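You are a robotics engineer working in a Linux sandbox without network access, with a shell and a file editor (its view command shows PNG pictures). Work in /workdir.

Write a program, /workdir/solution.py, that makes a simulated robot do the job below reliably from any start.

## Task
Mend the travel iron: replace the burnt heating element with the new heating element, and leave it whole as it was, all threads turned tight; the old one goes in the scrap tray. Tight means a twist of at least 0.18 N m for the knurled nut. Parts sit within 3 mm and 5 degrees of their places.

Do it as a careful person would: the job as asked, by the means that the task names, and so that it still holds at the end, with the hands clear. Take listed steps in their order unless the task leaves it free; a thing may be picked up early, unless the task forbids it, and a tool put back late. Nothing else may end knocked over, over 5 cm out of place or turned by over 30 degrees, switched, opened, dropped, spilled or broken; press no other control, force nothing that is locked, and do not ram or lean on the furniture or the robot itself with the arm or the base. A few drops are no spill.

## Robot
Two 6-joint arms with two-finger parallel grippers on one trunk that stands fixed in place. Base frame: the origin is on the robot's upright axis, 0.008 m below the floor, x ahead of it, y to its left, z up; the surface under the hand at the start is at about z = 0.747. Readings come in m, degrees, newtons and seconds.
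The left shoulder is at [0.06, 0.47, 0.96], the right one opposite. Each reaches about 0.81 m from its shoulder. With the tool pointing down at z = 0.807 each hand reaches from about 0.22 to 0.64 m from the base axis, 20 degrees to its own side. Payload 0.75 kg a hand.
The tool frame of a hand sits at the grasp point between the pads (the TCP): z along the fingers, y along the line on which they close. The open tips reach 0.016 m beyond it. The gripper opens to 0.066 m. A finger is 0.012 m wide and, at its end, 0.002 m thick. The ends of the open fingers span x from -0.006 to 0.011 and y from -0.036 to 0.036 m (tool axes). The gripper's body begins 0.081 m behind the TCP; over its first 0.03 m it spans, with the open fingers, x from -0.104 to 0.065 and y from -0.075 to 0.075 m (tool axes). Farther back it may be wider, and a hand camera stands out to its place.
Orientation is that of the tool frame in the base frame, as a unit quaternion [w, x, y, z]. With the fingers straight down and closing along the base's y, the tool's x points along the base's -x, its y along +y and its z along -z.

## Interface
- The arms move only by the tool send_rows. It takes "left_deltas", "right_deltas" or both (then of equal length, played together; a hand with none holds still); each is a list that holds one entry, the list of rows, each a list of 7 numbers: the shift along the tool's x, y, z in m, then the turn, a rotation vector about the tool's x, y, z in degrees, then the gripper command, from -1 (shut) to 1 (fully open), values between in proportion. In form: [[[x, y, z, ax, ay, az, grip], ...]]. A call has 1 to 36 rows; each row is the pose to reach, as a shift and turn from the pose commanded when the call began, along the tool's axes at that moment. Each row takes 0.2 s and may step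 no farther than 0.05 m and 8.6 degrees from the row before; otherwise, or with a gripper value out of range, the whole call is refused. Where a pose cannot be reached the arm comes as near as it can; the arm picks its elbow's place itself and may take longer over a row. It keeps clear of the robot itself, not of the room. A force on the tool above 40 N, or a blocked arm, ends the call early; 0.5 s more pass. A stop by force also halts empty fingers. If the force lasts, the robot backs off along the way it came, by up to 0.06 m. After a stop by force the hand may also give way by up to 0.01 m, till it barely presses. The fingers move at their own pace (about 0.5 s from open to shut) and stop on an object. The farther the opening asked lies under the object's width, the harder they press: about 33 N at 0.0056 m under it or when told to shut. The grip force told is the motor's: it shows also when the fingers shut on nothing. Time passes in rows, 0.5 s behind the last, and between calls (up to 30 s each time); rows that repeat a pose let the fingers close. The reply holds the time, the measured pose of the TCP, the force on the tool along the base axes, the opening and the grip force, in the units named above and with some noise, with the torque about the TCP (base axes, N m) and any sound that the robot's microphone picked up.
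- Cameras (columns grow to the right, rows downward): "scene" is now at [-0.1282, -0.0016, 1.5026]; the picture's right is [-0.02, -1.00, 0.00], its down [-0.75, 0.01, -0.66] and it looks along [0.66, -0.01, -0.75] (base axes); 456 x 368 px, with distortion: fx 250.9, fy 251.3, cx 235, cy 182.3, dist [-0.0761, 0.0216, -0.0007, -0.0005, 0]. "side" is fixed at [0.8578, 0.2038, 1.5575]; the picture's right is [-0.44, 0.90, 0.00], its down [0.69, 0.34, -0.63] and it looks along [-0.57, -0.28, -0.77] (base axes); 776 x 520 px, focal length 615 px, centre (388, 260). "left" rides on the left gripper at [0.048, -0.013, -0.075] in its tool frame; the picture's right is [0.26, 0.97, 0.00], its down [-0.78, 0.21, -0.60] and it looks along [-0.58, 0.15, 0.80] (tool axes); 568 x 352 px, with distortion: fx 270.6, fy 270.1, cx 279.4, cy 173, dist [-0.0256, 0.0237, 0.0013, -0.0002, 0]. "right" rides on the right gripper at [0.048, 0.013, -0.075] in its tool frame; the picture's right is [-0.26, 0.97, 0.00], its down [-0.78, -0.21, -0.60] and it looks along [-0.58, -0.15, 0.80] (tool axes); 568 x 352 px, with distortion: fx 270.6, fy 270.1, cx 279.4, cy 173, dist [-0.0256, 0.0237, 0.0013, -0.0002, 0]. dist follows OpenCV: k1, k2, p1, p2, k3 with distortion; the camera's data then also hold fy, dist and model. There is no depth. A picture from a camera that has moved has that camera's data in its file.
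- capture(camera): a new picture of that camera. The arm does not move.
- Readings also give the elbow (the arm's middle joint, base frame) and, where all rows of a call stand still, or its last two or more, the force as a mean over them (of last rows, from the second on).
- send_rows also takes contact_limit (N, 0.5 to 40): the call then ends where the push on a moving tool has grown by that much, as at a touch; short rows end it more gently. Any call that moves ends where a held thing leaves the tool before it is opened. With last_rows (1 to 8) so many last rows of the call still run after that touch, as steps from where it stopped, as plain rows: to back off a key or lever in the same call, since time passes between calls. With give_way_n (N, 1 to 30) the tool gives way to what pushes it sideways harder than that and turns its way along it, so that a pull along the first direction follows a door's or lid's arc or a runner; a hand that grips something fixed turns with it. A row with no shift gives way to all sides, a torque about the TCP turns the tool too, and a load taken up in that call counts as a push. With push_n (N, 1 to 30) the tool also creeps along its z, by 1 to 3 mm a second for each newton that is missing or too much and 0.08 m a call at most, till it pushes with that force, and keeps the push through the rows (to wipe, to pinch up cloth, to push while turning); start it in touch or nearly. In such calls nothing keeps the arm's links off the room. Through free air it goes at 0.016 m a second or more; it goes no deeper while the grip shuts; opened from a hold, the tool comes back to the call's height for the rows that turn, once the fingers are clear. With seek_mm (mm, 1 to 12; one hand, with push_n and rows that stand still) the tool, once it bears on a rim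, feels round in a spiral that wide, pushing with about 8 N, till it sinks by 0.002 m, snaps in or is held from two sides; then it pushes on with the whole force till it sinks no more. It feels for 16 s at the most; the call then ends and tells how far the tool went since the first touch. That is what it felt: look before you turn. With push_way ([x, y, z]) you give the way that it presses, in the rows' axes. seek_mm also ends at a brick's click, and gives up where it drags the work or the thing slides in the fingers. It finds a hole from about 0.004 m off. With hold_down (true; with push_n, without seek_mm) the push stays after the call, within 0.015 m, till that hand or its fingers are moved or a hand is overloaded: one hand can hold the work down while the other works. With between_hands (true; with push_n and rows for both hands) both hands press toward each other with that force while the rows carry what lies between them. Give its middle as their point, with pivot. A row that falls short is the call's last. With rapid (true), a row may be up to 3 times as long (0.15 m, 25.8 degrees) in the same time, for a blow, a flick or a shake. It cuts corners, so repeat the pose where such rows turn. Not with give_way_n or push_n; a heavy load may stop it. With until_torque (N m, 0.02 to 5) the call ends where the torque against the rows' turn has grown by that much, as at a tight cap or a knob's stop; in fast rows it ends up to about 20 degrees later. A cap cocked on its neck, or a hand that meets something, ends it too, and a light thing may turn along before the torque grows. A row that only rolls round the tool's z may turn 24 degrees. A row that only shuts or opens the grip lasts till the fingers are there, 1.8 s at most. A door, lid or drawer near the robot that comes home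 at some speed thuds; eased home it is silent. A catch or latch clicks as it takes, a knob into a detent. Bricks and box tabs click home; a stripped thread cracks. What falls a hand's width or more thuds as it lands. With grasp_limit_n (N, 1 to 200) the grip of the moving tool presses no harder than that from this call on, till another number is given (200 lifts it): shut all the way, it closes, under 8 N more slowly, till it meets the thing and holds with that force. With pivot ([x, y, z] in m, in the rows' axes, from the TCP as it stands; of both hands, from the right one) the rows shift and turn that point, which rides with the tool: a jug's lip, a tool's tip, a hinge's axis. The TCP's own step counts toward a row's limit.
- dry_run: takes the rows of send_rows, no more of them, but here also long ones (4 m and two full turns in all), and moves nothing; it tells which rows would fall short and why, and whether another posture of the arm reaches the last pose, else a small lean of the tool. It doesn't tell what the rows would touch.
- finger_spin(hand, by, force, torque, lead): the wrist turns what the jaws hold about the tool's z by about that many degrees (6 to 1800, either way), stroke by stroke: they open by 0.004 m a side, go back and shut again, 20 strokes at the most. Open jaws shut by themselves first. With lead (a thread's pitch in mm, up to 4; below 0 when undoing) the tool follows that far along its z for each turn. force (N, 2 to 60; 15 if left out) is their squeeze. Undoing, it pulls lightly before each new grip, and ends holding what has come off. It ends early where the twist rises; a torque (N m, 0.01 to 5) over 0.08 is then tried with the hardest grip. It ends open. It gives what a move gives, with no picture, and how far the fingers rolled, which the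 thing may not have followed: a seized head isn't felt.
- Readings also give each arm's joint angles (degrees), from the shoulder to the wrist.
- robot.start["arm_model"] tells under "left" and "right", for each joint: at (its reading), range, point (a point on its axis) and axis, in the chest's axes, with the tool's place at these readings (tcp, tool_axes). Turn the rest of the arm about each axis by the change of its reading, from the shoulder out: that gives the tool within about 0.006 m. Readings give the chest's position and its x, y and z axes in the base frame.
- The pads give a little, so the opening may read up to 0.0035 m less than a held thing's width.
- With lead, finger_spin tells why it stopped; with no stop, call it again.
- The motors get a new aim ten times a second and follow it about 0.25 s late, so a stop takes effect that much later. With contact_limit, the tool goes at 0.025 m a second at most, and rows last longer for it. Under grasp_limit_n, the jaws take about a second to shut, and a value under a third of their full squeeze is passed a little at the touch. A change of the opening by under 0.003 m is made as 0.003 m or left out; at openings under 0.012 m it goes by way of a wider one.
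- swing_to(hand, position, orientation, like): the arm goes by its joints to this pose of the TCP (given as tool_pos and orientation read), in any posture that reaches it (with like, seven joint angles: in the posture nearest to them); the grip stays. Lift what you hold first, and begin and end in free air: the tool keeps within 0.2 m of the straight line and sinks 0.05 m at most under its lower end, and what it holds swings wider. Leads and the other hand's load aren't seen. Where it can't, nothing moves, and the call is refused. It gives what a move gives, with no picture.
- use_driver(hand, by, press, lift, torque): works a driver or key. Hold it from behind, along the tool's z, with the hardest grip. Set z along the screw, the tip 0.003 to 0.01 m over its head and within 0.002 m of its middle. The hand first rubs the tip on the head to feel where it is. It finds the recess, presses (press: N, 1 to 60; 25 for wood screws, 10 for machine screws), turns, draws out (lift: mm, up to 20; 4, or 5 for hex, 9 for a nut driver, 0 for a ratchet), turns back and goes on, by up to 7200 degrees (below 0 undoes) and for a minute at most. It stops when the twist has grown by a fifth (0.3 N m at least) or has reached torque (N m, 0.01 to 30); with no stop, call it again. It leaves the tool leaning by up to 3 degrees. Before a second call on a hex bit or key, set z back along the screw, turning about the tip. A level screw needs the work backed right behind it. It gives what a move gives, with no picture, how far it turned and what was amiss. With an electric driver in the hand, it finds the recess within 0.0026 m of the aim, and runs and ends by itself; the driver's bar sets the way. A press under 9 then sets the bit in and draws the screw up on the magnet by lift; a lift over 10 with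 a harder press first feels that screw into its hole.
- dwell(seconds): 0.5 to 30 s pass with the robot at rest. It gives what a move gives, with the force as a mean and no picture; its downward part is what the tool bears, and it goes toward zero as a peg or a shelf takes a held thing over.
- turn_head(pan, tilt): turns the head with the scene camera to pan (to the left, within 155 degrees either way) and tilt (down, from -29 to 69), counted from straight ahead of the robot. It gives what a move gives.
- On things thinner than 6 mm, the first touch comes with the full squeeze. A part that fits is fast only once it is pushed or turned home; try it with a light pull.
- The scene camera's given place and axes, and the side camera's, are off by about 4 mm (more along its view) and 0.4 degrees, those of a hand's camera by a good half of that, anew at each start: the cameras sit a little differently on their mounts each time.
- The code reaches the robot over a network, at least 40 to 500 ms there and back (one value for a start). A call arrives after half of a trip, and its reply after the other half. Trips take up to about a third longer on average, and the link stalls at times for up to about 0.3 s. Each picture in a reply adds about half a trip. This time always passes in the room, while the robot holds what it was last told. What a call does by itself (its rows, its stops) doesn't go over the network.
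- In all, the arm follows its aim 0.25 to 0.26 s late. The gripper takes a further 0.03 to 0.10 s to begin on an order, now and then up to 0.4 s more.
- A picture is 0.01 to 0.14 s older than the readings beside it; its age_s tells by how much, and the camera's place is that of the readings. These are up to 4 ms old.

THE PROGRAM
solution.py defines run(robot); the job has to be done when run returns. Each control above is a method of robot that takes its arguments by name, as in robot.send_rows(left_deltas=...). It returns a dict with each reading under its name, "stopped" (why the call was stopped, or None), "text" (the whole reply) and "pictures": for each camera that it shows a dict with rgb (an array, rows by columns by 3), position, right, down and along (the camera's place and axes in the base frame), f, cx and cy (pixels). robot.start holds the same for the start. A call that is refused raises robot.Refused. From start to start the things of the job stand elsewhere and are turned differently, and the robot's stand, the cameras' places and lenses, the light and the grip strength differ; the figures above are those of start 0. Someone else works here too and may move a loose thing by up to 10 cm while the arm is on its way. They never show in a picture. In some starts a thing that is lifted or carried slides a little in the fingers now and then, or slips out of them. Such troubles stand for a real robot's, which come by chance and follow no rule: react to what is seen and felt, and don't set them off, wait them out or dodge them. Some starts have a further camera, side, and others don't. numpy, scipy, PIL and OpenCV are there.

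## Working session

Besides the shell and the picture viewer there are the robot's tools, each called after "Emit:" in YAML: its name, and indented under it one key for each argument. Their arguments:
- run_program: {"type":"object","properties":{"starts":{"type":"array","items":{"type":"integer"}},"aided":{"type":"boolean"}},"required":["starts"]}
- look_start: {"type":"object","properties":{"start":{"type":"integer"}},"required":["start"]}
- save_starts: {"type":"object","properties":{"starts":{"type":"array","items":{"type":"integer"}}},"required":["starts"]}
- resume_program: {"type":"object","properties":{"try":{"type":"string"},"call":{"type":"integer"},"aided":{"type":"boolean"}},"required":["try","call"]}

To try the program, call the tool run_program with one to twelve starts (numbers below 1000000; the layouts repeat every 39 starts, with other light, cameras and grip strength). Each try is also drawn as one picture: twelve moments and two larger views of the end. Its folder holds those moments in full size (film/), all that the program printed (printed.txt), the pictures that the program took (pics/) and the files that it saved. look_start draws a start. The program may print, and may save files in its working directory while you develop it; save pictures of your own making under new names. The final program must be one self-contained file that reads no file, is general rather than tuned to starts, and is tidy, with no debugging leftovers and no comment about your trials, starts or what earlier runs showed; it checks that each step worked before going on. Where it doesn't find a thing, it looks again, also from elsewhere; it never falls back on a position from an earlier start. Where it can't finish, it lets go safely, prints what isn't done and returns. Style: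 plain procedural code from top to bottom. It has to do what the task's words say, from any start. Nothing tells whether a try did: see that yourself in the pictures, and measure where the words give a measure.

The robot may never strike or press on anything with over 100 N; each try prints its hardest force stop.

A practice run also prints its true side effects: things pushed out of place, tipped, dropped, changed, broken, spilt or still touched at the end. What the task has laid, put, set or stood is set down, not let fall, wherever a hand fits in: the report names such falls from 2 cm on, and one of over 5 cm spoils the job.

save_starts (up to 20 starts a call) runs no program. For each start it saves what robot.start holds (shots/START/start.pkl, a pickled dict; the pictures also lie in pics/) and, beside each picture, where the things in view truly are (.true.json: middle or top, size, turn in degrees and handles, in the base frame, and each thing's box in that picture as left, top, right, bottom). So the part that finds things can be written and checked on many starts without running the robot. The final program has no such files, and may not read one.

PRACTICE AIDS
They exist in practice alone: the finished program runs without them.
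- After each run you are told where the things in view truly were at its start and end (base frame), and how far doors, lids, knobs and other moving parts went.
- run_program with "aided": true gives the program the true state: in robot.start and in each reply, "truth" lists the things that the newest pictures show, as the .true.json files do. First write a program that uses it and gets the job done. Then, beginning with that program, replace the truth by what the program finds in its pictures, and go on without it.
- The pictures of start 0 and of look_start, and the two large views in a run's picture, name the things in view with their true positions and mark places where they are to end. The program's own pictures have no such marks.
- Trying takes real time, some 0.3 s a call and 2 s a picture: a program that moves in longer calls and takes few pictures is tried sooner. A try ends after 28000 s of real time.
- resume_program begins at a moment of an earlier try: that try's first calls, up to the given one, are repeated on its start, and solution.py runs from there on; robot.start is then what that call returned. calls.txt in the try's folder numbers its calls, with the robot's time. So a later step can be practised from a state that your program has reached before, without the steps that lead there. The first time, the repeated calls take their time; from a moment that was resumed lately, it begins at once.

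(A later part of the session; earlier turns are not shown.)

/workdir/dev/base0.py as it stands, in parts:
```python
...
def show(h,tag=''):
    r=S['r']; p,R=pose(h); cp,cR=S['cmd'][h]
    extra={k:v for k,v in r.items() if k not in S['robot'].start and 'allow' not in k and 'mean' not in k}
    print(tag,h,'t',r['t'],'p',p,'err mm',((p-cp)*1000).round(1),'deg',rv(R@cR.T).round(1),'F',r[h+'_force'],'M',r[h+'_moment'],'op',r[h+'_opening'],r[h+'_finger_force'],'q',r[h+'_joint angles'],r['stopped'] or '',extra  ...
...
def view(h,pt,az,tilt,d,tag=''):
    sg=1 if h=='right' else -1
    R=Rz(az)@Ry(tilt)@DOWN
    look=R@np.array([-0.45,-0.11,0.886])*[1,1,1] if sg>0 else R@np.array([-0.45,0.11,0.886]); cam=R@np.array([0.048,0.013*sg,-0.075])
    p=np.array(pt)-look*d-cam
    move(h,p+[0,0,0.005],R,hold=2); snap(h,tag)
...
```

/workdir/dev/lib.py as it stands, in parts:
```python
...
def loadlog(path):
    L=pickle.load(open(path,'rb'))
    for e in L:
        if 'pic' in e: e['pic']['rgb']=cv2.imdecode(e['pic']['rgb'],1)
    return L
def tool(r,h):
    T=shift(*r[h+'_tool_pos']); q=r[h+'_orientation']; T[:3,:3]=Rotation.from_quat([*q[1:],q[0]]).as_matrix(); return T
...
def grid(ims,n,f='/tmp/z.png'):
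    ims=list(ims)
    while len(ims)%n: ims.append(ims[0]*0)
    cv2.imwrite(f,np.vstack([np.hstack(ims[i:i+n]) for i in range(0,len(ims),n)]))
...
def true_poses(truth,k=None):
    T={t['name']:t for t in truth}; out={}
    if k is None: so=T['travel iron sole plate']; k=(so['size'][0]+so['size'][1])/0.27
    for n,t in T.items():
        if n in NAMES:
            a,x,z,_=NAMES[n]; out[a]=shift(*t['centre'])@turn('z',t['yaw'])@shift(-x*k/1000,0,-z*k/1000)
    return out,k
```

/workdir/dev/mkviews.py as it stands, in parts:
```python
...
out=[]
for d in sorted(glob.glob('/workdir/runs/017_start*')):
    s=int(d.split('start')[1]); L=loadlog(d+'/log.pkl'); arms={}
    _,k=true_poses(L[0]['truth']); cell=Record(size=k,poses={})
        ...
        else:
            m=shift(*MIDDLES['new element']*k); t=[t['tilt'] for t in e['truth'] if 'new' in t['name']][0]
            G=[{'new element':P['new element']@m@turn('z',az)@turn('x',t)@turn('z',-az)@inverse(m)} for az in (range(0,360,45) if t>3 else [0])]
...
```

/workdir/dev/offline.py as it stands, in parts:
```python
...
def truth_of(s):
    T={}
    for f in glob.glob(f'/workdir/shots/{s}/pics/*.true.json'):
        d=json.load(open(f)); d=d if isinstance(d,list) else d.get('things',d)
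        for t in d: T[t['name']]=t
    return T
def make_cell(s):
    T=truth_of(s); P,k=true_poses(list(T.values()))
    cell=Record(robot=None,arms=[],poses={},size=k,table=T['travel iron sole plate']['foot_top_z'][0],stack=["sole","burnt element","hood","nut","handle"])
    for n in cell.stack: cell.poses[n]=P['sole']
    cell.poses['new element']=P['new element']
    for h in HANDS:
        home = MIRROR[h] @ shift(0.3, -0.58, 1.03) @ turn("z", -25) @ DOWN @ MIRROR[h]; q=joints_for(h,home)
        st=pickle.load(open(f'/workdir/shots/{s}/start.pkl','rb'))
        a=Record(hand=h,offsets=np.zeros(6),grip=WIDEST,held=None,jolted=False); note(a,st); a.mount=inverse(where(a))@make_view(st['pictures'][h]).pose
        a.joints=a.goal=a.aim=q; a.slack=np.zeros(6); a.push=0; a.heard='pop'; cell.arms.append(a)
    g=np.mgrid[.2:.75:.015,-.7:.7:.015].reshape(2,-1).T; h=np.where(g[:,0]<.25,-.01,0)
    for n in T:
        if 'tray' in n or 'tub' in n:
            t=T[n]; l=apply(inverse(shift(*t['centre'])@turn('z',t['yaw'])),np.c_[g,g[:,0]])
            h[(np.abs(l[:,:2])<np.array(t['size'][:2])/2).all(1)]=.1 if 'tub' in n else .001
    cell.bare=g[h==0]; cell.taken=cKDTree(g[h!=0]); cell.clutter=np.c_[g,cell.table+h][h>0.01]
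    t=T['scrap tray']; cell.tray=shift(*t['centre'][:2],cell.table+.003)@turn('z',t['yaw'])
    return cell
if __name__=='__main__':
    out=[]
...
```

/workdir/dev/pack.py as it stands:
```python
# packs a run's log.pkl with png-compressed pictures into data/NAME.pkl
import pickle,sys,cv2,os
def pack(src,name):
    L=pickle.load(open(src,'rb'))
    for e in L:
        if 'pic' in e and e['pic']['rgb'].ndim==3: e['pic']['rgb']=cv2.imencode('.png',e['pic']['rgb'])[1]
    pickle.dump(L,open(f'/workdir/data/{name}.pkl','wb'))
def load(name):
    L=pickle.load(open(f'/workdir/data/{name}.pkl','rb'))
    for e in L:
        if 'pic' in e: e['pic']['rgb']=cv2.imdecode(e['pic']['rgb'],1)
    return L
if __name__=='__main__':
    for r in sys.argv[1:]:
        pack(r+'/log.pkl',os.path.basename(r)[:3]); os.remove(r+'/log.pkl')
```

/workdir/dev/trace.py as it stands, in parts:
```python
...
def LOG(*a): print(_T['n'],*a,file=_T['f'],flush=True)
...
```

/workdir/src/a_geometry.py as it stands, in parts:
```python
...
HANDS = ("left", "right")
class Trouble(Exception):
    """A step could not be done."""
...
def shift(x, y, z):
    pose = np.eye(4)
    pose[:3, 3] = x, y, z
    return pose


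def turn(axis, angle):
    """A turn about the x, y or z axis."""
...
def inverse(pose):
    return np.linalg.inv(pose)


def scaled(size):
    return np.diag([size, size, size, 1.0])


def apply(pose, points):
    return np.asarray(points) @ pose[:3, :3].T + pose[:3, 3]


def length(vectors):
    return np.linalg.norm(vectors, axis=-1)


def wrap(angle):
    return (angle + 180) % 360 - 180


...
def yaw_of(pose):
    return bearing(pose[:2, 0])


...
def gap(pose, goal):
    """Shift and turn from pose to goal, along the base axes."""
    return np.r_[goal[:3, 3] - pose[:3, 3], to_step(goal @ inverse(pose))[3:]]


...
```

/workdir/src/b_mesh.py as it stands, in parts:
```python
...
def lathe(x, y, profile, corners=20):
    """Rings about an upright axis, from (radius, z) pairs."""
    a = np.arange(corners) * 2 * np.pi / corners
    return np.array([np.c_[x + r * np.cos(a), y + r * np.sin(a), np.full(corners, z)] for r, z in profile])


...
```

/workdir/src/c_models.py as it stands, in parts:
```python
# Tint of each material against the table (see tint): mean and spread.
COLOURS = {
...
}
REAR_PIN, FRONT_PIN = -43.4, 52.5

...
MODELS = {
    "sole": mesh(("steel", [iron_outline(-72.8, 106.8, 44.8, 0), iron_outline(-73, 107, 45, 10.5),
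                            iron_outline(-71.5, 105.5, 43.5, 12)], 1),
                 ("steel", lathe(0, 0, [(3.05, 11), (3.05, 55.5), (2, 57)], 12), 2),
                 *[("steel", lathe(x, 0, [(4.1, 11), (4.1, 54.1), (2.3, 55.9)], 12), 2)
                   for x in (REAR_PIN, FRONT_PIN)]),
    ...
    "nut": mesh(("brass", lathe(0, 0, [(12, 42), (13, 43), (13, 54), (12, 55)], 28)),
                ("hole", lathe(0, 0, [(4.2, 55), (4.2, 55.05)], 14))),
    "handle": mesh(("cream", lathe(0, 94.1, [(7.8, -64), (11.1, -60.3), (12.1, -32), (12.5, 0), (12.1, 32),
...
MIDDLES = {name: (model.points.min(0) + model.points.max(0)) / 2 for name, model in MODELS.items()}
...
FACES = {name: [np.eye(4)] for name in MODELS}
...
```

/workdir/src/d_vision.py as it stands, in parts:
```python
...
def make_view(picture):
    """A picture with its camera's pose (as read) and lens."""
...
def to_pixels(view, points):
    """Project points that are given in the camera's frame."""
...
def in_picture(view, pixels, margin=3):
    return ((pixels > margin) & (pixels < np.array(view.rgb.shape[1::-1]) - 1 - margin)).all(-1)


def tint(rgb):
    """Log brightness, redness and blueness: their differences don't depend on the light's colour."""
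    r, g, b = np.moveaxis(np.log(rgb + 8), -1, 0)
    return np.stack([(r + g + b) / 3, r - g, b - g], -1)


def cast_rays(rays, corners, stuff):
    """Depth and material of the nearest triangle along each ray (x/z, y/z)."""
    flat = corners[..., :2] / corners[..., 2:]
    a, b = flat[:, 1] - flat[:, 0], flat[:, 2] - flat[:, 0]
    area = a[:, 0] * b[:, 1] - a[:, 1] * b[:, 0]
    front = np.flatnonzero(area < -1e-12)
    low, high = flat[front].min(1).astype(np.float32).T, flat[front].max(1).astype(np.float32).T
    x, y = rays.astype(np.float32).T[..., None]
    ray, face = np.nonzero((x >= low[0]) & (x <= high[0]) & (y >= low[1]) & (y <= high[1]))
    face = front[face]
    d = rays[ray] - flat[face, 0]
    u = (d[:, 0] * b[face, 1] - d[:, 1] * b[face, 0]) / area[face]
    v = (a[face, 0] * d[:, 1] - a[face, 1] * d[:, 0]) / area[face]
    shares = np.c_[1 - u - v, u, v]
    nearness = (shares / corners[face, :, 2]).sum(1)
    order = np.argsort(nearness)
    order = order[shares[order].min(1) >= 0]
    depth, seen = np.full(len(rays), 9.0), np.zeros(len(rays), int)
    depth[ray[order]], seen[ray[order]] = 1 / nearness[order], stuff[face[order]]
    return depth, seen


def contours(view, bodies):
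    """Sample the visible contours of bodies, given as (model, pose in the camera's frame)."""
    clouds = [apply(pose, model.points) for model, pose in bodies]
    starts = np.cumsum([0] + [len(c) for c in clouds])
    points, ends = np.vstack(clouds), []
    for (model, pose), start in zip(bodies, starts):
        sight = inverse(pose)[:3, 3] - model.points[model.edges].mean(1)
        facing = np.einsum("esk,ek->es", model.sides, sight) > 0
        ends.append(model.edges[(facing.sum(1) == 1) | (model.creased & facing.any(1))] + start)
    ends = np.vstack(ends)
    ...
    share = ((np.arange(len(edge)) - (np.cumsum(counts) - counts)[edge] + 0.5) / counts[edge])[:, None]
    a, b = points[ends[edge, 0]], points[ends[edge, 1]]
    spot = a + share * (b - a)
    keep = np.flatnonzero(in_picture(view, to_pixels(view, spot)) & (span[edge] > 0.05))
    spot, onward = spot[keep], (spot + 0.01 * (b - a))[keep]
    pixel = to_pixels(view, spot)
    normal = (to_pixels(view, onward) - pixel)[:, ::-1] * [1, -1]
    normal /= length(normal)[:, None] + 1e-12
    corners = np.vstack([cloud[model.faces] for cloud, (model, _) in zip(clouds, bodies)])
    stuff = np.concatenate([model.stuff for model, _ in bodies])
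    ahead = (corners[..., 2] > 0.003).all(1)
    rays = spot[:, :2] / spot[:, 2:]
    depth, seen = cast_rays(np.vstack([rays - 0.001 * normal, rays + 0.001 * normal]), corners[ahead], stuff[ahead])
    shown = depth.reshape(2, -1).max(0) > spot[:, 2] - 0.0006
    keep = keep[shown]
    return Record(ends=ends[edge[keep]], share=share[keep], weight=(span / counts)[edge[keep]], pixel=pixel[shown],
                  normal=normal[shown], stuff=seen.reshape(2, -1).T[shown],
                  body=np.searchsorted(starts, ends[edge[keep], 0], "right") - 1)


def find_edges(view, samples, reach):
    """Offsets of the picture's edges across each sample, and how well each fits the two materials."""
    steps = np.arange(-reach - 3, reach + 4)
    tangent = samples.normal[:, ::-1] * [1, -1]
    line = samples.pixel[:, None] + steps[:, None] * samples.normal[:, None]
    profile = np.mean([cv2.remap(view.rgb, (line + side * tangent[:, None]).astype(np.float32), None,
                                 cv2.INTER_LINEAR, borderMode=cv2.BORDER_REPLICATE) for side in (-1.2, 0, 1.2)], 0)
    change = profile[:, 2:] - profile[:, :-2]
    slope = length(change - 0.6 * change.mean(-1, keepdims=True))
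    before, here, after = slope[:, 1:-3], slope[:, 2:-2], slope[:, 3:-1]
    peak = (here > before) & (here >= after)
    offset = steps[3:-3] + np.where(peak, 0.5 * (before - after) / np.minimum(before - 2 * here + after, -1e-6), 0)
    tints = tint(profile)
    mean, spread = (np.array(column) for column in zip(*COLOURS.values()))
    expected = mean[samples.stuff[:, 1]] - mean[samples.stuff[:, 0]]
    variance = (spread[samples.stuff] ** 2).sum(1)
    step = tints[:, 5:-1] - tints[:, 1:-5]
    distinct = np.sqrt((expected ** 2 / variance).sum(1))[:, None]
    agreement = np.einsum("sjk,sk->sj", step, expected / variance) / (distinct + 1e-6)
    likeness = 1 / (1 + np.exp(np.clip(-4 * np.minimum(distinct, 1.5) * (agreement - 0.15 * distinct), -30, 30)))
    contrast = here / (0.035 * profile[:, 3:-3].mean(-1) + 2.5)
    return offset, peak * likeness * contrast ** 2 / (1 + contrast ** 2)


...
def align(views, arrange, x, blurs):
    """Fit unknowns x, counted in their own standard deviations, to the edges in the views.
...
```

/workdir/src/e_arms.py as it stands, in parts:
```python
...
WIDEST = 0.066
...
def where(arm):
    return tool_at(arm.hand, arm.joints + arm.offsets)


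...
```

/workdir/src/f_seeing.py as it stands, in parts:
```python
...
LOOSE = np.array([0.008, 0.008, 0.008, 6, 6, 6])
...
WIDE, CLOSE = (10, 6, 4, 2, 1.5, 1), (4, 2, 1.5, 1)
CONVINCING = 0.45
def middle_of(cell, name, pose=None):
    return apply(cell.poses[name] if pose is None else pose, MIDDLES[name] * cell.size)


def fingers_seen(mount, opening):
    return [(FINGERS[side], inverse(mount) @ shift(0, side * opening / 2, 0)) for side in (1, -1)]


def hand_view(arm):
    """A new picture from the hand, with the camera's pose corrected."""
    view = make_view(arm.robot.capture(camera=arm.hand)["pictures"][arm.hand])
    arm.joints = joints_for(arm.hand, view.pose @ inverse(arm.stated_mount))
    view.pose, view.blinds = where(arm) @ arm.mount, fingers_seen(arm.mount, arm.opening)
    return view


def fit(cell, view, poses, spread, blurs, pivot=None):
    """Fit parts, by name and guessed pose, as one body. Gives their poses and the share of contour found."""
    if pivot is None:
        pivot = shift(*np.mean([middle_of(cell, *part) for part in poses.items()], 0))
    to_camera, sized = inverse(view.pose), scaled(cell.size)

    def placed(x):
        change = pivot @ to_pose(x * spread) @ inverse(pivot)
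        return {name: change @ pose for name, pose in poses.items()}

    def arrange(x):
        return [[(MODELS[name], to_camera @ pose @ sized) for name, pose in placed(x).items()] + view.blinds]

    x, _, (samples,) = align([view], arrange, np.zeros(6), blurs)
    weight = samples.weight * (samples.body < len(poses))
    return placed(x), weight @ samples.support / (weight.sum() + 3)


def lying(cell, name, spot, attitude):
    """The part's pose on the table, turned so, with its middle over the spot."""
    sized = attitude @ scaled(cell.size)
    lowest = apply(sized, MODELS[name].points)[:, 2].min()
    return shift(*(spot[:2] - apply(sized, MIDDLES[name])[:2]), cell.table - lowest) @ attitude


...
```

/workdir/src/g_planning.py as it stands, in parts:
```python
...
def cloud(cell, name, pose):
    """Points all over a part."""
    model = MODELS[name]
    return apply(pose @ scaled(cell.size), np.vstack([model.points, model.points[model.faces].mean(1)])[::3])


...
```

```bash
cd /workdir && python3 - <<'E'
p='src/c_models.py'; s=open(p).read()
a=s.index('# Tint of each'); b=s.index('REAR_PIN, FRONT_PIN =')
s='''# Tint of each material against the table (see tint): mean and spread. Things lie on the first three.
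COLOURS = {
    "table": ((0, 0, 0), (0.35, 0.04, 0.06)),
    "red": ((-0.2, 1.1, -0.04), (0.3, 0.16, 0.18)),
    "blue": ((0, -0.3, 0.53), (0.35, 0.09, 0.1)),
    "teal": ((0.15, -0.28, 0.04), (0.4, 0.09, 0.07)),
    "steel": ((0.3, 0.15, 0.07), (0.4, 0.05, 0.08)),
    "brass": ((-0.3, 0.4, -0.95), (0.4, 0.13, 0.3)),
    "cream": ((0.45, 0.16, -0.02), (0.33, 0.04, 0.08)),
    "copper": ((0.1, 0.55, -0.28), (0.5, 0.19, 0.17)),
    "soot": ((-0.8, 0.28, 0.1), (0.3, 0.12, 0.12)),
    "black": ((-1.5, 0.14, 0.05), (0.4, 0.15, 0.15)),
    "hole": ((-0.6, 0.1, 0.1), (0.4, 0.4, 0.4)),
}
TINTS, TINT_SPREADS = (np.array(column) for column in zip(*COLOURS.values()))
TABLE_TINT = np.array([4.65, -0.14, -0.15])
'''+s[b:]
s=s.replace('''("hole", lathe(0, 0, [(4.2, 55), (4.2, 55.05)], 14))''','''("hole", lathe(0, 0, [(3.5, 55), (3.5, 55.05)], 14))''')
open(p,'w').write(s)
p='src/d_vision.py'; s=open(p).read()
a=s.index('    tints = tint(profile)'); b=s.index('    likeness =')
s=s[:a]+'''    tints = tint(profile)
    ground = length((tints[:, :, None] - TABLE_TINT - TINTS[:3])[..., 1:]).argmin(-1)
    near = np.where(samples.stuff[:, :1], samples.stuff[:, :1], ground[:, 1:-5])
    far = np.where(samples.stuff[:, 1:], samples.stuff[:, 1:], ground[:, 5:-1])
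    expected, variance = TINTS[far] - TINTS[near], TINT_SPREADS[far] ** 2 + TINT_SPREADS[near] ** 2
    distinct = np.sqrt((expected ** 2 / variance).sum(-1))
    agreement = ((tints[:, 5:-1] - tints[:, 1:-5]) * expected / variance).sum(-1) / (distinct + 1e-6)
'''+s[b:]
open(p,'w').write(s)
E
cat > src/i_finding.py <<'E'
# ---------------------------------------------------------------- finding

def table_grid(step):
    return np.mgrid[0.15:0.8:step, -0.75:0.75:step].transpose(1, 2, 0)


def look_up(view, image, points, outside):
    """An image's values where these points show."""
    seen = apply(inverse(view.pose), points)
    pixels = to_pixels(view, seen)
    shown = in_picture(view, pixels, 0) & (seen[..., 2] > 0.03)
    values = image[tuple(np.moveaxis(np.rint(pixels * shown[..., None]).astype(int), -1, 0)[::-1])]
    values[~shown] = outside
    return values


def on_table(cell, spots, height=0):
    return np.insert(spots, 2, cell.table + height, -1)


def materials(cell, view):
    """For each pixel, the chance of each material."""
    tints = tint(view.rgb)
    samples, table = look_up(view, tints, on_table(cell, table_grid(0.01)), 9).reshape(-1, 3), TABLE_TINT
    for width in (0.12, 0.08, 0.05, 0.04, 0.03, 0.03):
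        weights = np.exp(-0.5 * length((samples - table) / [0.6, width, width]) ** 2)
        table = (weights @ samples + table) / (weights.sum() + 1)
    misses = ((tints[:, :, None] - table - TINTS) / TINT_SPREADS) ** 2
    chances = (1 + misses.sum(-1) / 6) ** -4.5 / TINT_SPREADS.prod(-1)
    return chances / chances.sum(-1, keepdims=True)


def plan_view(cell, names, pose):
    """Points on and around the parts as seen from above, with the material at each."""
    corners = np.vstack([apply(pose @ scaled(cell.size), MODELS[name].points)[MODELS[name].faces] for name in names])
    low, high = corners.min((0, 1)) - 0.012, corners.max((0, 1)) + 0.012
    rays = np.mgrid[low[0]:high[0]:17j, low[1]:high[1]:11j].reshape(2, -1).T * [1, -1] / 9
    camera = shift(0, 0, cell.table + 9) @ turn("x", 180)
    depth, stuff = cast_rays(rays, apply(inverse(camera), corners), np.concatenate([MODELS[n].stuff for n in names]))
    return apply(camera, np.c_[rays * depth[:, None], depth]), stuff


def likely_poses(cell, view, names, count):
    """Poses on the table at which the picture's colours suit the parts, the best first."""
    chances = materials(cell, view)
    chances[..., 0] = chances[..., :3].sum(-1)
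    scored = []
    for face in FACES[names[0]]:
        pose = lying(cell, names[0], np.zeros(2), face)
        points, stuff = plan_view(cell, names, pose)
        weights = np.where(stuff > 0, 0.65 / np.mean(stuff > 0), 0.35 / np.mean(stuff == 0))
        spots = table_grid(0.006).reshape(-1, 2)
        own = cv2.dilate(chances[..., np.unique(stuff)[1:]].sum(-1), None)
        spots = spots[look_up(view, own, on_table(cell, spots, points[stuff > 0, 2].mean() - cell.table), 0) > 0.5]
        spots = np.insert(spots[::len(spots) // 1500 + 1], 2, 0, 1)
        index = np.arange(own.size).reshape(own.shape)
        for yaw in range(0, 360, 12):
            pixels = look_up(view, index, spots[:, None] + apply(turn("z", yaw), points), -1)
            scores = np.log(0.05 + (pixels >= 0) * chances.reshape(own.size, -1)[pixels, stuff]) @ weights / len(stuff)
            scored += [(scores[i], spots[i], shift(*spots[i]) @ turn("z", yaw) @ pose) for i in np.argsort(-scores)[:60]]
    chosen = []
    for score, spot, pose in sorted(scored, key=lambda entry: -entry[0]):
        if score > -2 and len(chosen) < count and all(
                length(spot - near) > 0.04 or length(gap(pose, other)[3:]) > 60 for _, near, other in chosen):
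            chosen.append((score, spot, pose))
    return chosen


E
cat > dev/t_spot.py <<'E'
from lib import *
from offline import truth_of
def rep(cell,v,names,true):
    t=time.time(); c=likely_poses(cell,v,names,4); m=shift(*MIDDLES[names[0]])
    return names[0][:3]+' '+' '.join('%.2f/%.0f/%.0f'%(s,1e3*length(gap(p@m,true@m)[:2]),length(gap(p,true)[3:])) for s,_,p in c)+' t%.1f'%(time.time()-t)
cell=Record(size=1.0,table=.74)
for d in sorted(glob.glob('/workdir/runs/017_start*')):
    L=loadlog(d+'/log.pkl'); P,k=true_poses(list(truth_of(int(d.split('start')[1])).values()))
    v=make_view(L[0]['pic']); print(d[-7:],rep(cell,v,['sole','hood','nut','handle'],P['sole']),'|',rep(cell,v,['new element'],P['new element']))
    print('   hand',rep(cell,make_view(L[1]['pic']),['sole','hood','nut','handle'],P['sole']),'|',rep(cell,make_view(L[12]['pic']),['new element'],P['new element']))
E
cd dev && python3 mkviews.py | head -4 && python3 t_spot.py
```

```text
0 [0.62, 0.64, 0.66, 0.62, 0.65, 0.63, 0.63, 0.7, 0.67, 0.64, 0.59, 0.62, 0.66, 0.63]
1 [0.67, 0.65, 0.74, 0.68, 0.63, 0.64, 0.64, 0.67, 0.67, 0.75, 0.67, 0.69, 0.63, 0.62]
14 [0.61, 0.65, 0.65, 0.71, 0.64, 0.74, 0.76, 0.61, 0.7, 0.62, 0.65, 0.69, 0.69, 0.67]
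18 [0.61, 0.62, 0.64, 0.61, 0.68, 0.65, 0.67, 0.76, 0.71, 0.68, 0.64, 0.72, 0.69, 0.65]
_start0 sol -0.99/8/5 -1.16/19/163 -1.29/54/175 -1.39/617/91 t0.8 | new -0.65/9/3 -0.72/9/159 -0.91/939/15 -0.91/899/9 t0.7
   hand sol -1.29/43/175 -1.30/9/5 -1.45/9/163 -1.47/43/19 t0.5 | new -0.48/14/3 -0.70/20/177 -1.07/40/69 -1.08/29/3 t0.4
_start1 sol -0.98/12/4 -0.98/30/172 -1.26/30/4 -1.28/51/4 t0.7 | new -0.64/8/1 -0.70/6/169 -0.87/906/109 -0.88/887/25 t0.7
   hand sol -1.26/1/4 -1.45/44/176 -1.47/8/164 -1.57/47/20 t0.5 | new -0.41/8/1 -0.63/14/167 -1.03/53/155 -1.04/27/121 t0.4
start14 sol -0.92/4/4 -1.11/25/172 -1.18/42/16 -1.32/783/148 t0.7 | new -0.68/16/4 -0.89/30/172 -0.90/868/40 -0.90/883/128 t0.6
   hand sol -1.33/8/4 -1.43/34/176 -1.52/14/160 -1.62/42/16 t0.5 | new -0.52/4/4 -0.69/8/176 -1.00/47/8 -1.04/46/176 t0.8
start18 sol -1.03/20/4 -1.04/29/172 -1.23/70/160 -1.25/37/128 t0.7 | new -0.59/15/3 -0.62/20/177 -1.02/32/117 -1.04/53/171 t0.6
   hand sol -1.25/14/4 -1.27/56/176 -1.37/8/160 -1.49/52/16 t0.5 | new -1.12/19/3 -1.27/19/171 -1.40/42/63 -1.42/24/9 t0.3
start19 sol -0.94/7/2 -1.03/12/178 -1.19/54/22 -1.38/37/62 t0.8 | new -0.77/12/1 -0.84/12/179 -0.97/973/157 -0.97/973/23 t0.7
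   hand sol -1.27/8/2 -1.32/35/178 -1.43/14/154 -1.49/48/10 t0.9 | new -0.51/9/11 -0.73/14/179 -1.04/31/1 -1.14/39/121 t0.5
start33 sol -1.06/12/5 -1.14/29/161 -1.29/48/5 -1.32/41/125 t0.7 | new -0.72/7/10 -0.73/1073/110 -0.74/1044/58 -0.75/1043/134 t0.6
   hand sol -1.27/28/175 -1.31/3/5 -1.52/51/17 -1.52/16/151 t0.7 | new -0.46/7/2 -0.64/19/178 -0.97/59/170 -0.99/36/10 t0.3
_start5 sol -0.88/5/5 -1.07/16/173 -1.30/759/137 -1.31/759/19 t0.7 | new -0.91/879/141 -0.91/879/51 -0.93/912/9 -0.94/896/81 t0.7
   hand sol -1.45/19/7 -1.64/38/175 -1.72/5/163 -1.81/61/7 t0.3 | new -0.86/7/9 -0.99/15/177 -1.23/38/9 -1.24/433/81 t0.4
_start6 sol -0.97/12/4 -1.05/26/172 -1.26/65/176 -1.29/48/4 t0.7 | new -0.70/3/1 -0.74/24/179 -0.94/1005/143 -0.99/989/169 t0.7
   hand sol -0.98/19/4 -1.25/18/176 -1.40/31/136 -1.48/59/176 t0.6 | new -0.65/9/13 -0.75/15/167 -1.07/54/167 -1.10/33/155 t0.8
_start7 sol -1.05/15/7 -1.13/21/175 -1.28/682/43 -1.28/664/151 t0.8 | new -0.72/7/8 -0.76/17/172 -1.07/855/32 -1.08/864/112 t0.7
   hand sol -0.81/2/5 -1.02/21/175 -1.24/65/175 -1.32/42/5 t0.3 | new -0.66/17/4 -0.84/24/176 -1.21/60/164 -1.24/48/64 t0.5
_start9 sol -1.01/9/4 -1.03/30/176 -1.28/15/164 -1.28/39/8 t0.7 | new -0.77/9/4 -0.89/11/176 -1.10/50/176 -1.15/38/4 t0.7
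   hand sol -1.03/13/4 -1.32/16/164 -1.44/427/88 -1.44/47/176 t0.6 | new -0.64/38/4 -0.72/5/4 -0.76/38/176 -0.95/5/164 t0.4
```

```bash
cd /workdir && python3 - <<'E'
import sys; sys.path.insert(0,'dev')
from lib import *
X=[]
for d in sorted(glob.glob('/workdir/runs/017_start*')):
    L=loadlog(d+'/log.pkl'); v=make_view(L[0]['pic']); t=[t for t in L[0]['truth'] if 'tub' in t['name']]
    if not t: continue
    p=to_pixels(v,apply(inverse(v.pose),t[0]['centre'])).astype(int); x=tint(v.rgb)[p[1]-20:p[1]+20,max(p[0]-25,0):p[0]+25].reshape(-1,3); x=x[x[:,1]>.3]
    tb=np.median(look_up(v,tint(v.rgb),np.mgrid[.4:.6:.02,-.3:.3:.02,.74:.75].reshape(3,-1).T,0),0); print(tb,np.median(x,0)-tb,x.std(0))
E
cat > dev/t_rec.py <<'E'
from lib import *
from offline import truth_of
cell=Record(size=1.0,table=.74,poses={})
def rep(cell,v,names,true):
    m=shift(*MIDDLES[names[0]]); good=bad=0
    for s,_,p in likely_poses(cell,v,names,4):
        poses,share=fit(cell,v,{n:p for n in names},LOOSE*1.5,WIDE); poses,share=fit(cell,v,poses,LOOSE,WIDE); p=poses[names[0]]
        if true is not None and length(gap(p@m,true@m)[:3])<.045 and abs(wrap(yaw_of(p)-yaw_of(true)))<10: good=max(good,share)
        else: bad=max(bad,share)
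    return '%.2f/%.2f'%(good,bad)
for d in sorted(glob.glob('/workdir/runs/017_start*')):
    L=loadlog(d+'/log.pkl'); P,k=true_poses(list(truth_of(int(d.split('start')[1])).values())); cell.size=1
    a=[rep(cell,make_view(L[i]['pic']) if 0 else v,['sole','hood','nut','handle'],P['sole']) for i in (1,3,8,10) for v in [make_view(L[i]['pic'])] if not setattr(v,'blinds',fingers_seen(inverse(tool(L[i]['r'],L[i]['cam']))@v.pose,WIDEST))]
    cell.size=k; V=[v for i in (12,13,14) for v in [make_view(L[i]['pic'])] if not setattr(v,'blinds',fingers_seen(inverse(tool(L[i]['r'],L[i]['cam']))@v.pose,WIDEST))]
    print(d[-7:],*a,'| new',*[rep(cell,v,['new element'],P['new element']) for v in V],'| absent',*[rep(cell,V[0],[n],None)[5:] for n in('hood','burnt element','nut','handle')],flush=True)
E
cd dev; time python3 t_rec.py
```

```text
[ 4.46  -0.024 -0.129] [-0.313  0.803 -0.209] [0.346 0.174 0.086]
[ 4.756 -0.09  -0.183] [-0.55   0.731 -0.475] [0.365 0.132 0.119]
[ 4.398 -0.048 -0.135] [-0.448  0.803 -0.343] [0.509 0.16  0.129]
[ 5.037 -0.066  0.004] [-0.49   0.662 -0.615] [0.312 0.119 0.164]
_start0 0.62/0.30 0.66/0.35 0.68/0.40 0.64/0.35 | new 0.63/0.54 0.66/0.42 0.64/0.38 | absent 0.58 0.20 0.14 0.36
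_start1 0.63/0.44 0.73/0.40 0.67/0.33 0.74/0.40 | new 0.69/0.42 0.62/0.41 0.66/0.37 | absent 0.21 0.30 0.14 0.19
start14 0.62/0.36 0.65/0.40 0.61/0.30 0.62/0.34 | new 0.70/0.40 0.69/0.38 0.66/0.40 | absent 0.56 0.59 0.58 0.52
start18 0.61/0.30 0.64/0.26 0.76/0.46 0.68/0.33 | new 0.64/0.46 0.69/0.40 0.64/0.38 | absent 0.44 0.26 0.00 0.46
start19 0.58/0.28 0.62/0.30 0.72/0.36 0.61/0.33 | new 0.57/0.35 0.67/0.40 0.61/0.40 | absent 0.20 0.34 0.19 0.21
start33 0.58/0.32 0.63/0.35 0.65/0.39 0.66/0.33 | new 0.66/0.37 0.62/0.42 0.67/0.42 | absent 0.13 0.33 0.31 0.16
_start5 0.71/0.43 0.65/0.39 0.64/0.37 0.62/0.35 | new 0.67/0.40 0.64/0.37 0.69/0.43 | absent 0.34 0.48 0.21 0.00
_start6 0.70/0.46 0.62/0.18 0.69/0.35 0.66/0.32 | new 0.57/0.41 0.58/0.42 0.69/0.43 | absent 0.25 0.56 0.32 0.24
_start7 0.59/0.43 0.68/0.17 0.67/0.35 0.58/0.42 | new 0.62/0.40 0.67/0.36 0.68/0.33 | absent 0.61 0.22 0.66 0.71
_start9 0.68/0.41 0.61/0.29 0.65/0.32 0.70/0.42 | new 0.70/0.37 0.69/0.38 0.69/0.41 | absent 0.18 0.20 0.12 0.00
real	2m16.176s
user	2m12.297s
sys	0m3.498s
```

```bash
cd /workdir && python3 - <<'E'
p='src/c_models.py'; s=open(p).read()
s=s.replace('''    "soot":''','''    "cloth": ((-0.45, 0.78, -0.45), (0.4, 0.14, 0.18)),
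    "soot":''')
open(p,'w').write(s)
p='src/d_vision.py'; s=open(p).read()
s=s.replace('''def cast_rays(rays, corners, stuff):
    """Depth and material of the nearest triangle along each ray (x/z, y/z)."""
    flat = corners[..., :2] / corners[..., 2:]
''','''def cast_rays(rays, bodies):
    """Depth and material along each ray (x/z, y/z). Bodies are (model, pose in the camera's frame)."""
    corners = np.vstack([apply(pose, model.points)[model.faces] for model, pose in bodies])
    stuff = np.concatenate([model.stuff for model, _ in bodies])
    flat = corners[..., :2] / np.maximum(corners[..., 2:], 0.003)
''').replace("front = np.flatnonzero(area < -1e-12)","front = np.flatnonzero((area < -1e-12) & (corners[..., 2] > 0.003).all(1))")
s=s.replace('''    corners = np.vstack([cloud[model.faces] for cloud, (model, _) in zip(clouds, bodies)])
    stuff = np.concatenate([model.stuff for model, _ in bodies])
    ahead = (corners[..., 2] > 0.003).all(1)
''','').replace("corners[ahead], stuff[ahead])","bodies)").replace('''"""Sample the visible contours of bodies, given as (model, pose in the camera's frame)."""''','''"""Sample the visible contours of the bodies."""''')
open(p,'w').write(s)
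p='src/i_finding.py'; s=open(p).read()
a=s.index('def plan_view'); 
s=s[:a]+'''def plan_view(cell, names, pose):
    """Points on and around the parts as seen from high above, with the material at each."""
    corners = apply(pose @ scaled(cell.size), np.vstack([MODELS[name].points for name in names]))
    low, high = corners.min(0) - 0.012, corners.max(0) + 0.012
    rays = np.mgrid[low[0]:high[0]:17j, low[1]:high[1]:11j].reshape(2, -1).T * [1, -1] / 9
    camera = shift(0, 0, cell.table + 9) @ turn("x", 180)
    depth, stuff = cast_rays(rays, parts_seen(cell, camera, dict.fromkeys(names, pose)))
    return apply(camera, np.c_[rays * depth[:, None], depth]), stuff


def likely_poses(cell, view, names, count):
    """Poses on the table at which the picture's colours suit the parts, the best first."""
    chances = materials(cell, view)
    chances[..., 0] = chances[..., :3].sum(-1)
    scored = []
    for face in FACES[names[0]]:
        pose = lying(cell, names[0], np.zeros(2), face)
        points, stuff = plan_view(cell, names, pose)
        weights = np.where(stuff > 0, 0.65 / np.sum(stuff > 0), 0.35 / np.sum(stuff == 0))
        own = cv2.dilate(chances[..., np.unique(stuff)[1:]].sum(-1), None)
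        spots = table_grid(0.006).reshape(-1, 2)
        spots = spots[look_up(view, own, on_table(cell, spots, points[stuff > 0, 2].mean() - cell.table), 0) > 0.5]
        spots = np.insert(spots[::len(spots) // 3000 + 1], 2, 0, 1)
        index = np.arange(own.size).reshape(own.shape)
        for yaw in range(0, 360, 12):
            pixels = look_up(view, index, spots[:, None] + apply(turn("z", yaw), points), -1)
            scores = np.log(0.05 + (pixels >= 0) * chances.reshape(own.size, -1)[pixels, stuff]) @ weights
            scored += [(scores[i], spots[i], turn("z", yaw) @ pose) for i in np.argsort(-scores)[:150]]
    chosen = []
    for score, spot, pose in sorted(scored, key=lambda entry: -entry[0]):
        if score > -2 and len(chosen) < count and all(
                length(spot - near) > 0.05 or length(gap(pose, other)[3:]) > 60 for near, other in chosen):
            chosen.append((spot, pose))
    return [shift(*spot) @ pose for spot, pose in chosen]


def recognise(cell, view, names):
    """The pose at which both the contours and the colours of the parts show in the view, or None."""
    chances, found = materials(cell, view), []
    for guess, height in product(likely_poses(cell, view, names, 5), (0,) if "sole" in names else (0.005, 0.04)):
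        to_camera = view.pose[:3, 3] - middle_of(cell, names[0], guess)
        poses = dict.fromkeys(names, shift(*to_camera * height / to_camera[2]) @ guess)
        for spread in (1.5 * LOOSE, LOOSE):
            poses, share = fit(cell, view, poses, spread, WIDE)
        points, stuff = plan_view(cell, names, poses[names[0]])
        seen = apply(inverse(view.pose), points[stuff > 0])
        _, shown = cast_rays(seen[:, :2] / seen[:, 2:], parts_seen(cell, view.pose, poses))
        colour = look_up(view, chances, points[stuff > 0], 0)[np.arange(len(shown)), shown].mean()
        LOG('   candidate %.2f %.2f' % (share, colour), middle_of(cell, names[0], poses[names[0]]) * 1e3, poses)
        if share > CONVINCING and colour > 0.2:
            found.append((share + colour / 2, poses[names[0]]))
    return max(found, key=lambda entry: entry[0], default=(0, None))[1]


'''
open(p,'w').write(s)
p='src/f_seeing.py'; s=open(p).read()
s=s.replace('''def hand_view(arm):''','''def parts_seen(cell, camera, poses):
    return [(MODELS[name], inverse(camera) @ pose @ scaled(cell.size)) for name, pose in poses.items()]


def hand_view(arm):''')
s=s.replace('''    to_camera, sized = inverse(view.pose), scaled(cell.size)
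''','')
s=s.replace('''    def arrange(x):
        return [[(MODELS[name], to_camera @ pose @ sized) for name, pose in placed(x).items()] + view.blinds]

    x, _, (samples,) = align([view], arrange, np.zeros(6), blurs)
''','''    x, _, (samples,) = align([view], lambda x: [parts_seen(cell, view.pose, placed(x)) + view.blinds], np.zeros(6), blurs)
''')
open(p,'w').write(s)
E
cat > dev/t_rec.py <<'E'
import lib
from lib import *
from offline import truth_of
cell=Record(size=1.0,table=.74,poses={}); C=[]
lib.LOG=lambda t,m,poses:C.append((*map(float,t.split()[1:]),list(poses.values())[0]))
def rep(cell,v,names,true):
    m=shift(*MIDDLES[names[0]]); good=bad=(0,0); C.clear(); recognise(cell,v,names)
    for s,c,p in C:
        key=lambda e:(e[0]+e[1]/2)*(e[1]>.15)
        if true is not None and length(gap(p@m,true@m)[:3])<.045 and (abs(wrap(yaw_of(p)-yaw_of(true)))<10 or names[0] in('nut','handle')): good=max(good,(s,c),key=key)
        else: bad=max(bad,(s,c),key=key)
    return '%02.0f,%02.0f/%02.0f,%02.0f'%tuple(100*x for x in good+bad)
def hv(e):
    v=make_view(e['pic']); v.blinds=fingers_seen(inverse(tool(e['r'],e['cam']))@v.pose,WIDEST); return v
if __name__=='__main__':
  for d in sorted(glob.glob('/workdir/runs/017_start*')):
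    L=loadlog(d+'/log.pkl'); P,k=true_poses(list(truth_of(int(d.split('start')[1])).values())); cell.size=1
    a=[rep(cell,hv(L[i]),['sole','hood','nut','handle'],P['sole']) for i in (1,8,10)]
    cell.size=k; V=[hv(L[i]) for i in (12,14)]
    print(d[-7:],*a,'| new',*[rep(cell,v,['new element'],P['new element']) for v in V],'| absent',*[rep(cell,V[0],[n],None)[6:] for n in('hood','burnt element','nut','handle')],flush=True)
E
cd dev; time python3 t_rec.py
```

```text
_start0 62,70/30,53 68,69/40,47 64,69/35,36 | new 63,71/54,74 64,69/33,70 | absent 58,32 23,73 00,00 35,29
_start1 63,65/44,54 67,66/34,48 74,65/40,48 | new 69,62/37,66 65,59/37,52 | absent 23,37 31,41 00,00 00,00
start14 62,66/36,53 61,62/31,48 62,63/34,50 | new 69,55/42,55 67,62/44,65 | absent 44,76 57,21 61,47 63,34
start18 61,77/30,59 76,76/46,56 68,87/35,64 | new 72,41/41,28 66,64/38,62 | absent 65,25 24,44 00,26 41,24
start19 58,69/28,57 72,72/36,53 61,64/33,46 | new 56,68/42,69 62,55/36,51 | absent 25,19 34,39 00,00 22,36
start33 58,56/32,43 65,54/27,32 66,49/31,33 | new 66,49/29,57 66,38/39,34 | absent 14,17 33,32 00,00 00,00
_start5 71,49/43,28 64,65/37,46 62,61/35,50 | new 67,36/38,26 68,49/42,47 | absent 34,30 48,21 00,00 00,49
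_start6 70,65/46,49 69,71/35,48 66,69/32,51 | new 60,52/42,39 69,53/44,57 | absent 08,16 56,17 00,00 22,50
_start7 59,70/43,53 67,69/35,55 57,73/42,55 | new 61,57/40,46 68,74/36,66 | absent 61,54 30,48 66,41 71,47
_start9 68,63/39,43 65,58/32,48 70,61/42,41 | new 70,49/34,47 69,56/49,54 | absent 19,27 27,50 00,00 00,00
real	2m58.205s
user	2m52.821s
sys	0m6.279s
```

```bash
cd /workdir && cat >> src/i_finding.py <<'E'
def map_table(cell, view):
    """Note where the table is bare, and where something other than a tray or a known part stands on it."""
    spots = table_grid(0.015)
    chances = look_up(view, cv2.blur(materials(cell, view), (3, 3)), on_table(cell, spots), 0)
    _, patches = cv2.connectedComponents(np.uint8(chances[..., 0] > 0.5), connectivity=4)
    if not patches.any():
        raise Trouble("the table doesn't show")
    bare = patches == np.bincount(patches[patches > 0]).argmax()
    top = cv2.fillConvexPoly(np.zeros(bare.shape, np.uint8), cv2.convexHull(cv2.findNonZero(np.uint8(bare))), 1)
    seen = apply(inverse(view.pose), on_table(cell, spots)).reshape(-1, 3)
    known = cast_rays(seen[:, :2] / seen[:, 2:], parts_seen(cell, view.pose, cell.poses))[1].reshape(bare.shape) > 0
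    low = cv2.dilate(np.uint8(known | (chances[..., 1:3].sum(-1) > 0.7)), None)
    clutter = cv2.morphologyEx(top & ~bare & ~low, cv2.MORPH_OPEN, None) > 0
    cell.bare, cell.taken, cell.clutter = spots[bare], cKDTree(spots[~bare]), on_table(cell, spots[clutter], 0.09)


E
cat > dev/t_map.py <<'E'
from lib import *
from offline import truth_of
ims=[]
for d in sorted(glob.glob('/workdir/runs/017_start*')):
    L=loadlog(d+'/log.pkl'); P,k=true_poses(list(truth_of(int(d.split('start')[1])).values())); cell=Record(size=k,table=P['sole'][2,3],poses=P)
    v=make_view(L[0]['pic']); map_table(cell,v)
    im=look_up(v,v.rgb,on_table(cell,table_grid(.0025)),0).astype(np.uint8)[...,::-1].copy()
    for pts,c in((cell.bare,(0,255,0)),(cell.clutter,(255,0,255))):
        for p in pts: cv2.circle(im,(int((p[1]+.75)/.0025),int((p[0]-.15)/.0025)),1,c,-1)
    ims.append(im[::-1,::-1][30:])
grid(ims,2)
print(min(pickle.load(open(f,'rb'))[h+'_tool_pos'][2] for f in glob.glob('/workdir/shots/*/start.pkl') for h in HANDS))
E
cd dev; python3 t_map.py
```

```text
0.9439
```

View /tmp/z.png

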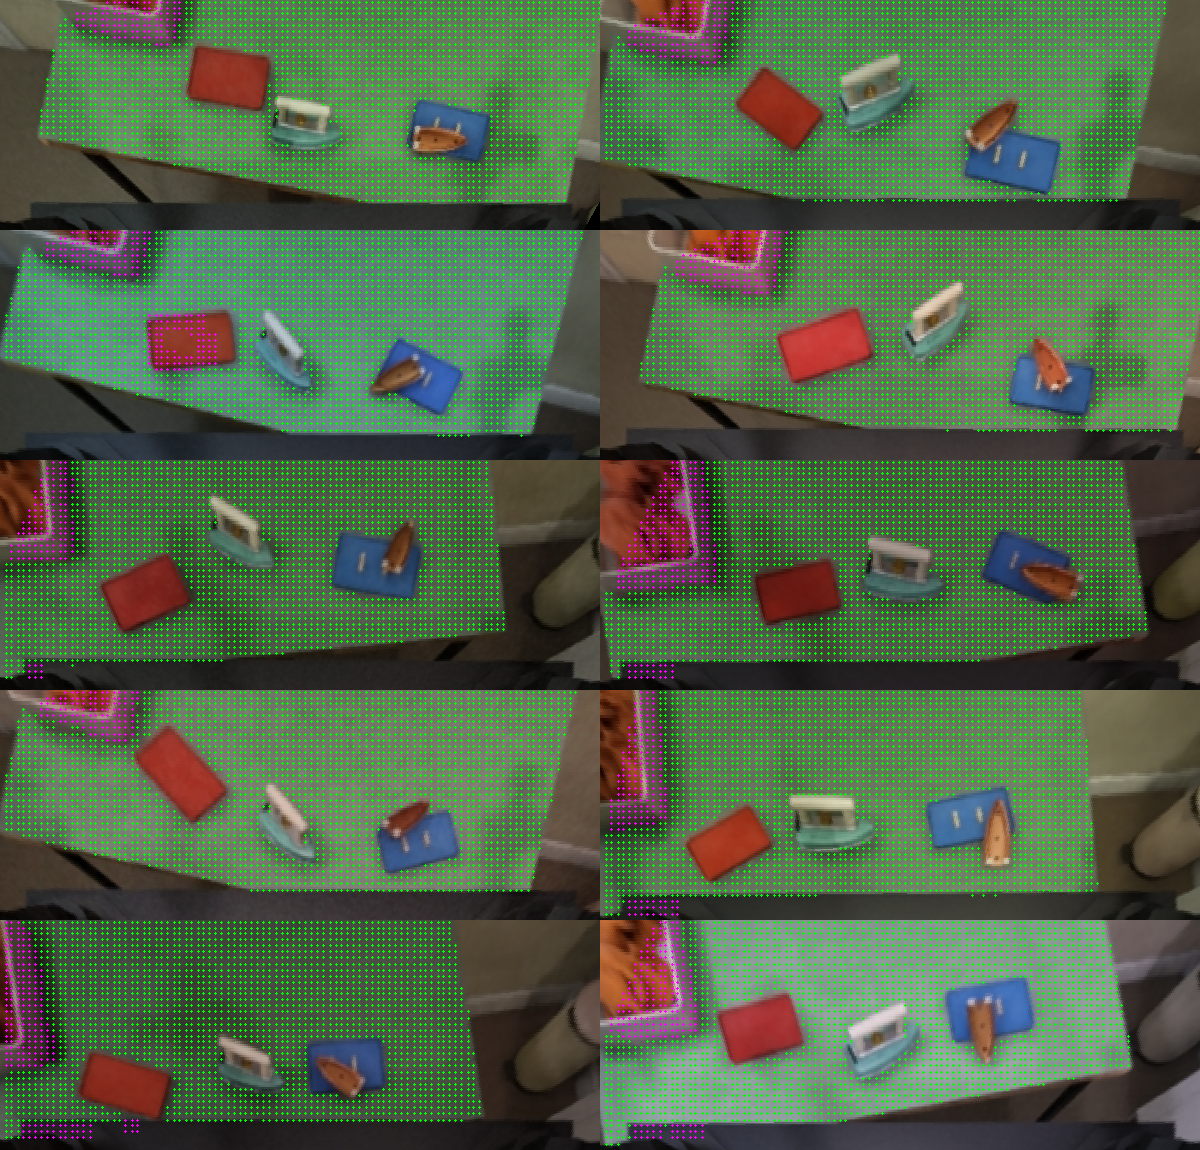

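```bash
cd /workdir/dev && python3 - <<'E'
from lib import *
from offline import truth_of
X=[];B=[];TB=[]
for d in sorted(glob.glob('/workdir/shots/*')):
    s=int(d.split('/')[-1]); st=pickle.load(open(d+'/start.pkl','rb')); T=truth_of(s)
    for cam in('scene','left','right'):
        v=make_view(st['pictures'][cam]); t=tint(v.rgb); cell=Record(table=.74)
        samples, table = look_up(v, t, on_table(cell, table_grid(0.01)), 9).reshape(-1, 3), TABLE_TINT
        for width in (0.12, 0.08, 0.05, 0.04, 0.03, 0.03):
            w = np.exp(-0.5 * length((samples - table) / [0.6, width, width]) ** 2); table = (w @ samples + table) / (w.sum() + 1)
        TB.append(table)
        for n,O,c,th in(('scrap tray',X,1,.45),('spares tray',B,2,.2)):
            if n not in T: continue
            g=apply(shift(*T[n]['centre'])@turn('z',T[n]['yaw']),np.mgrid[-.06:.061:.01,-.03:.031:.01,0:1].reshape(3,-1).T); x=look_up(v,t,g,-9)-table; x=x[x[:,c]>th]
            if len(x)>30: O.append(np.median(x,0))
for A in(TB,X,B): print(len(A)); print(np.percentile(A,[0,5,50,95,100],0).T.round(2))
E
```

```text
177
[[ 4.27  4.5   4.75  4.99  5.14]
 [-0.29 -0.19 -0.1  -0.01  0.04]
 [-0.29 -0.23 -0.12 -0.02  0.04]]
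115
[[-0.87 -0.71 -0.38 -0.1   0.01]
 [ 0.86  0.97  1.12  1.28  1.32]
 [-0.39 -0.27 -0.06  0.17  0.31]]
110
[[-0.65 -0.49 -0.23  0.    0.14]
 [-0.52 -0.45 -0.33 -0.24 -0.2 ]
 [ 0.39  0.43  0.52  0.62  0.66]]
```

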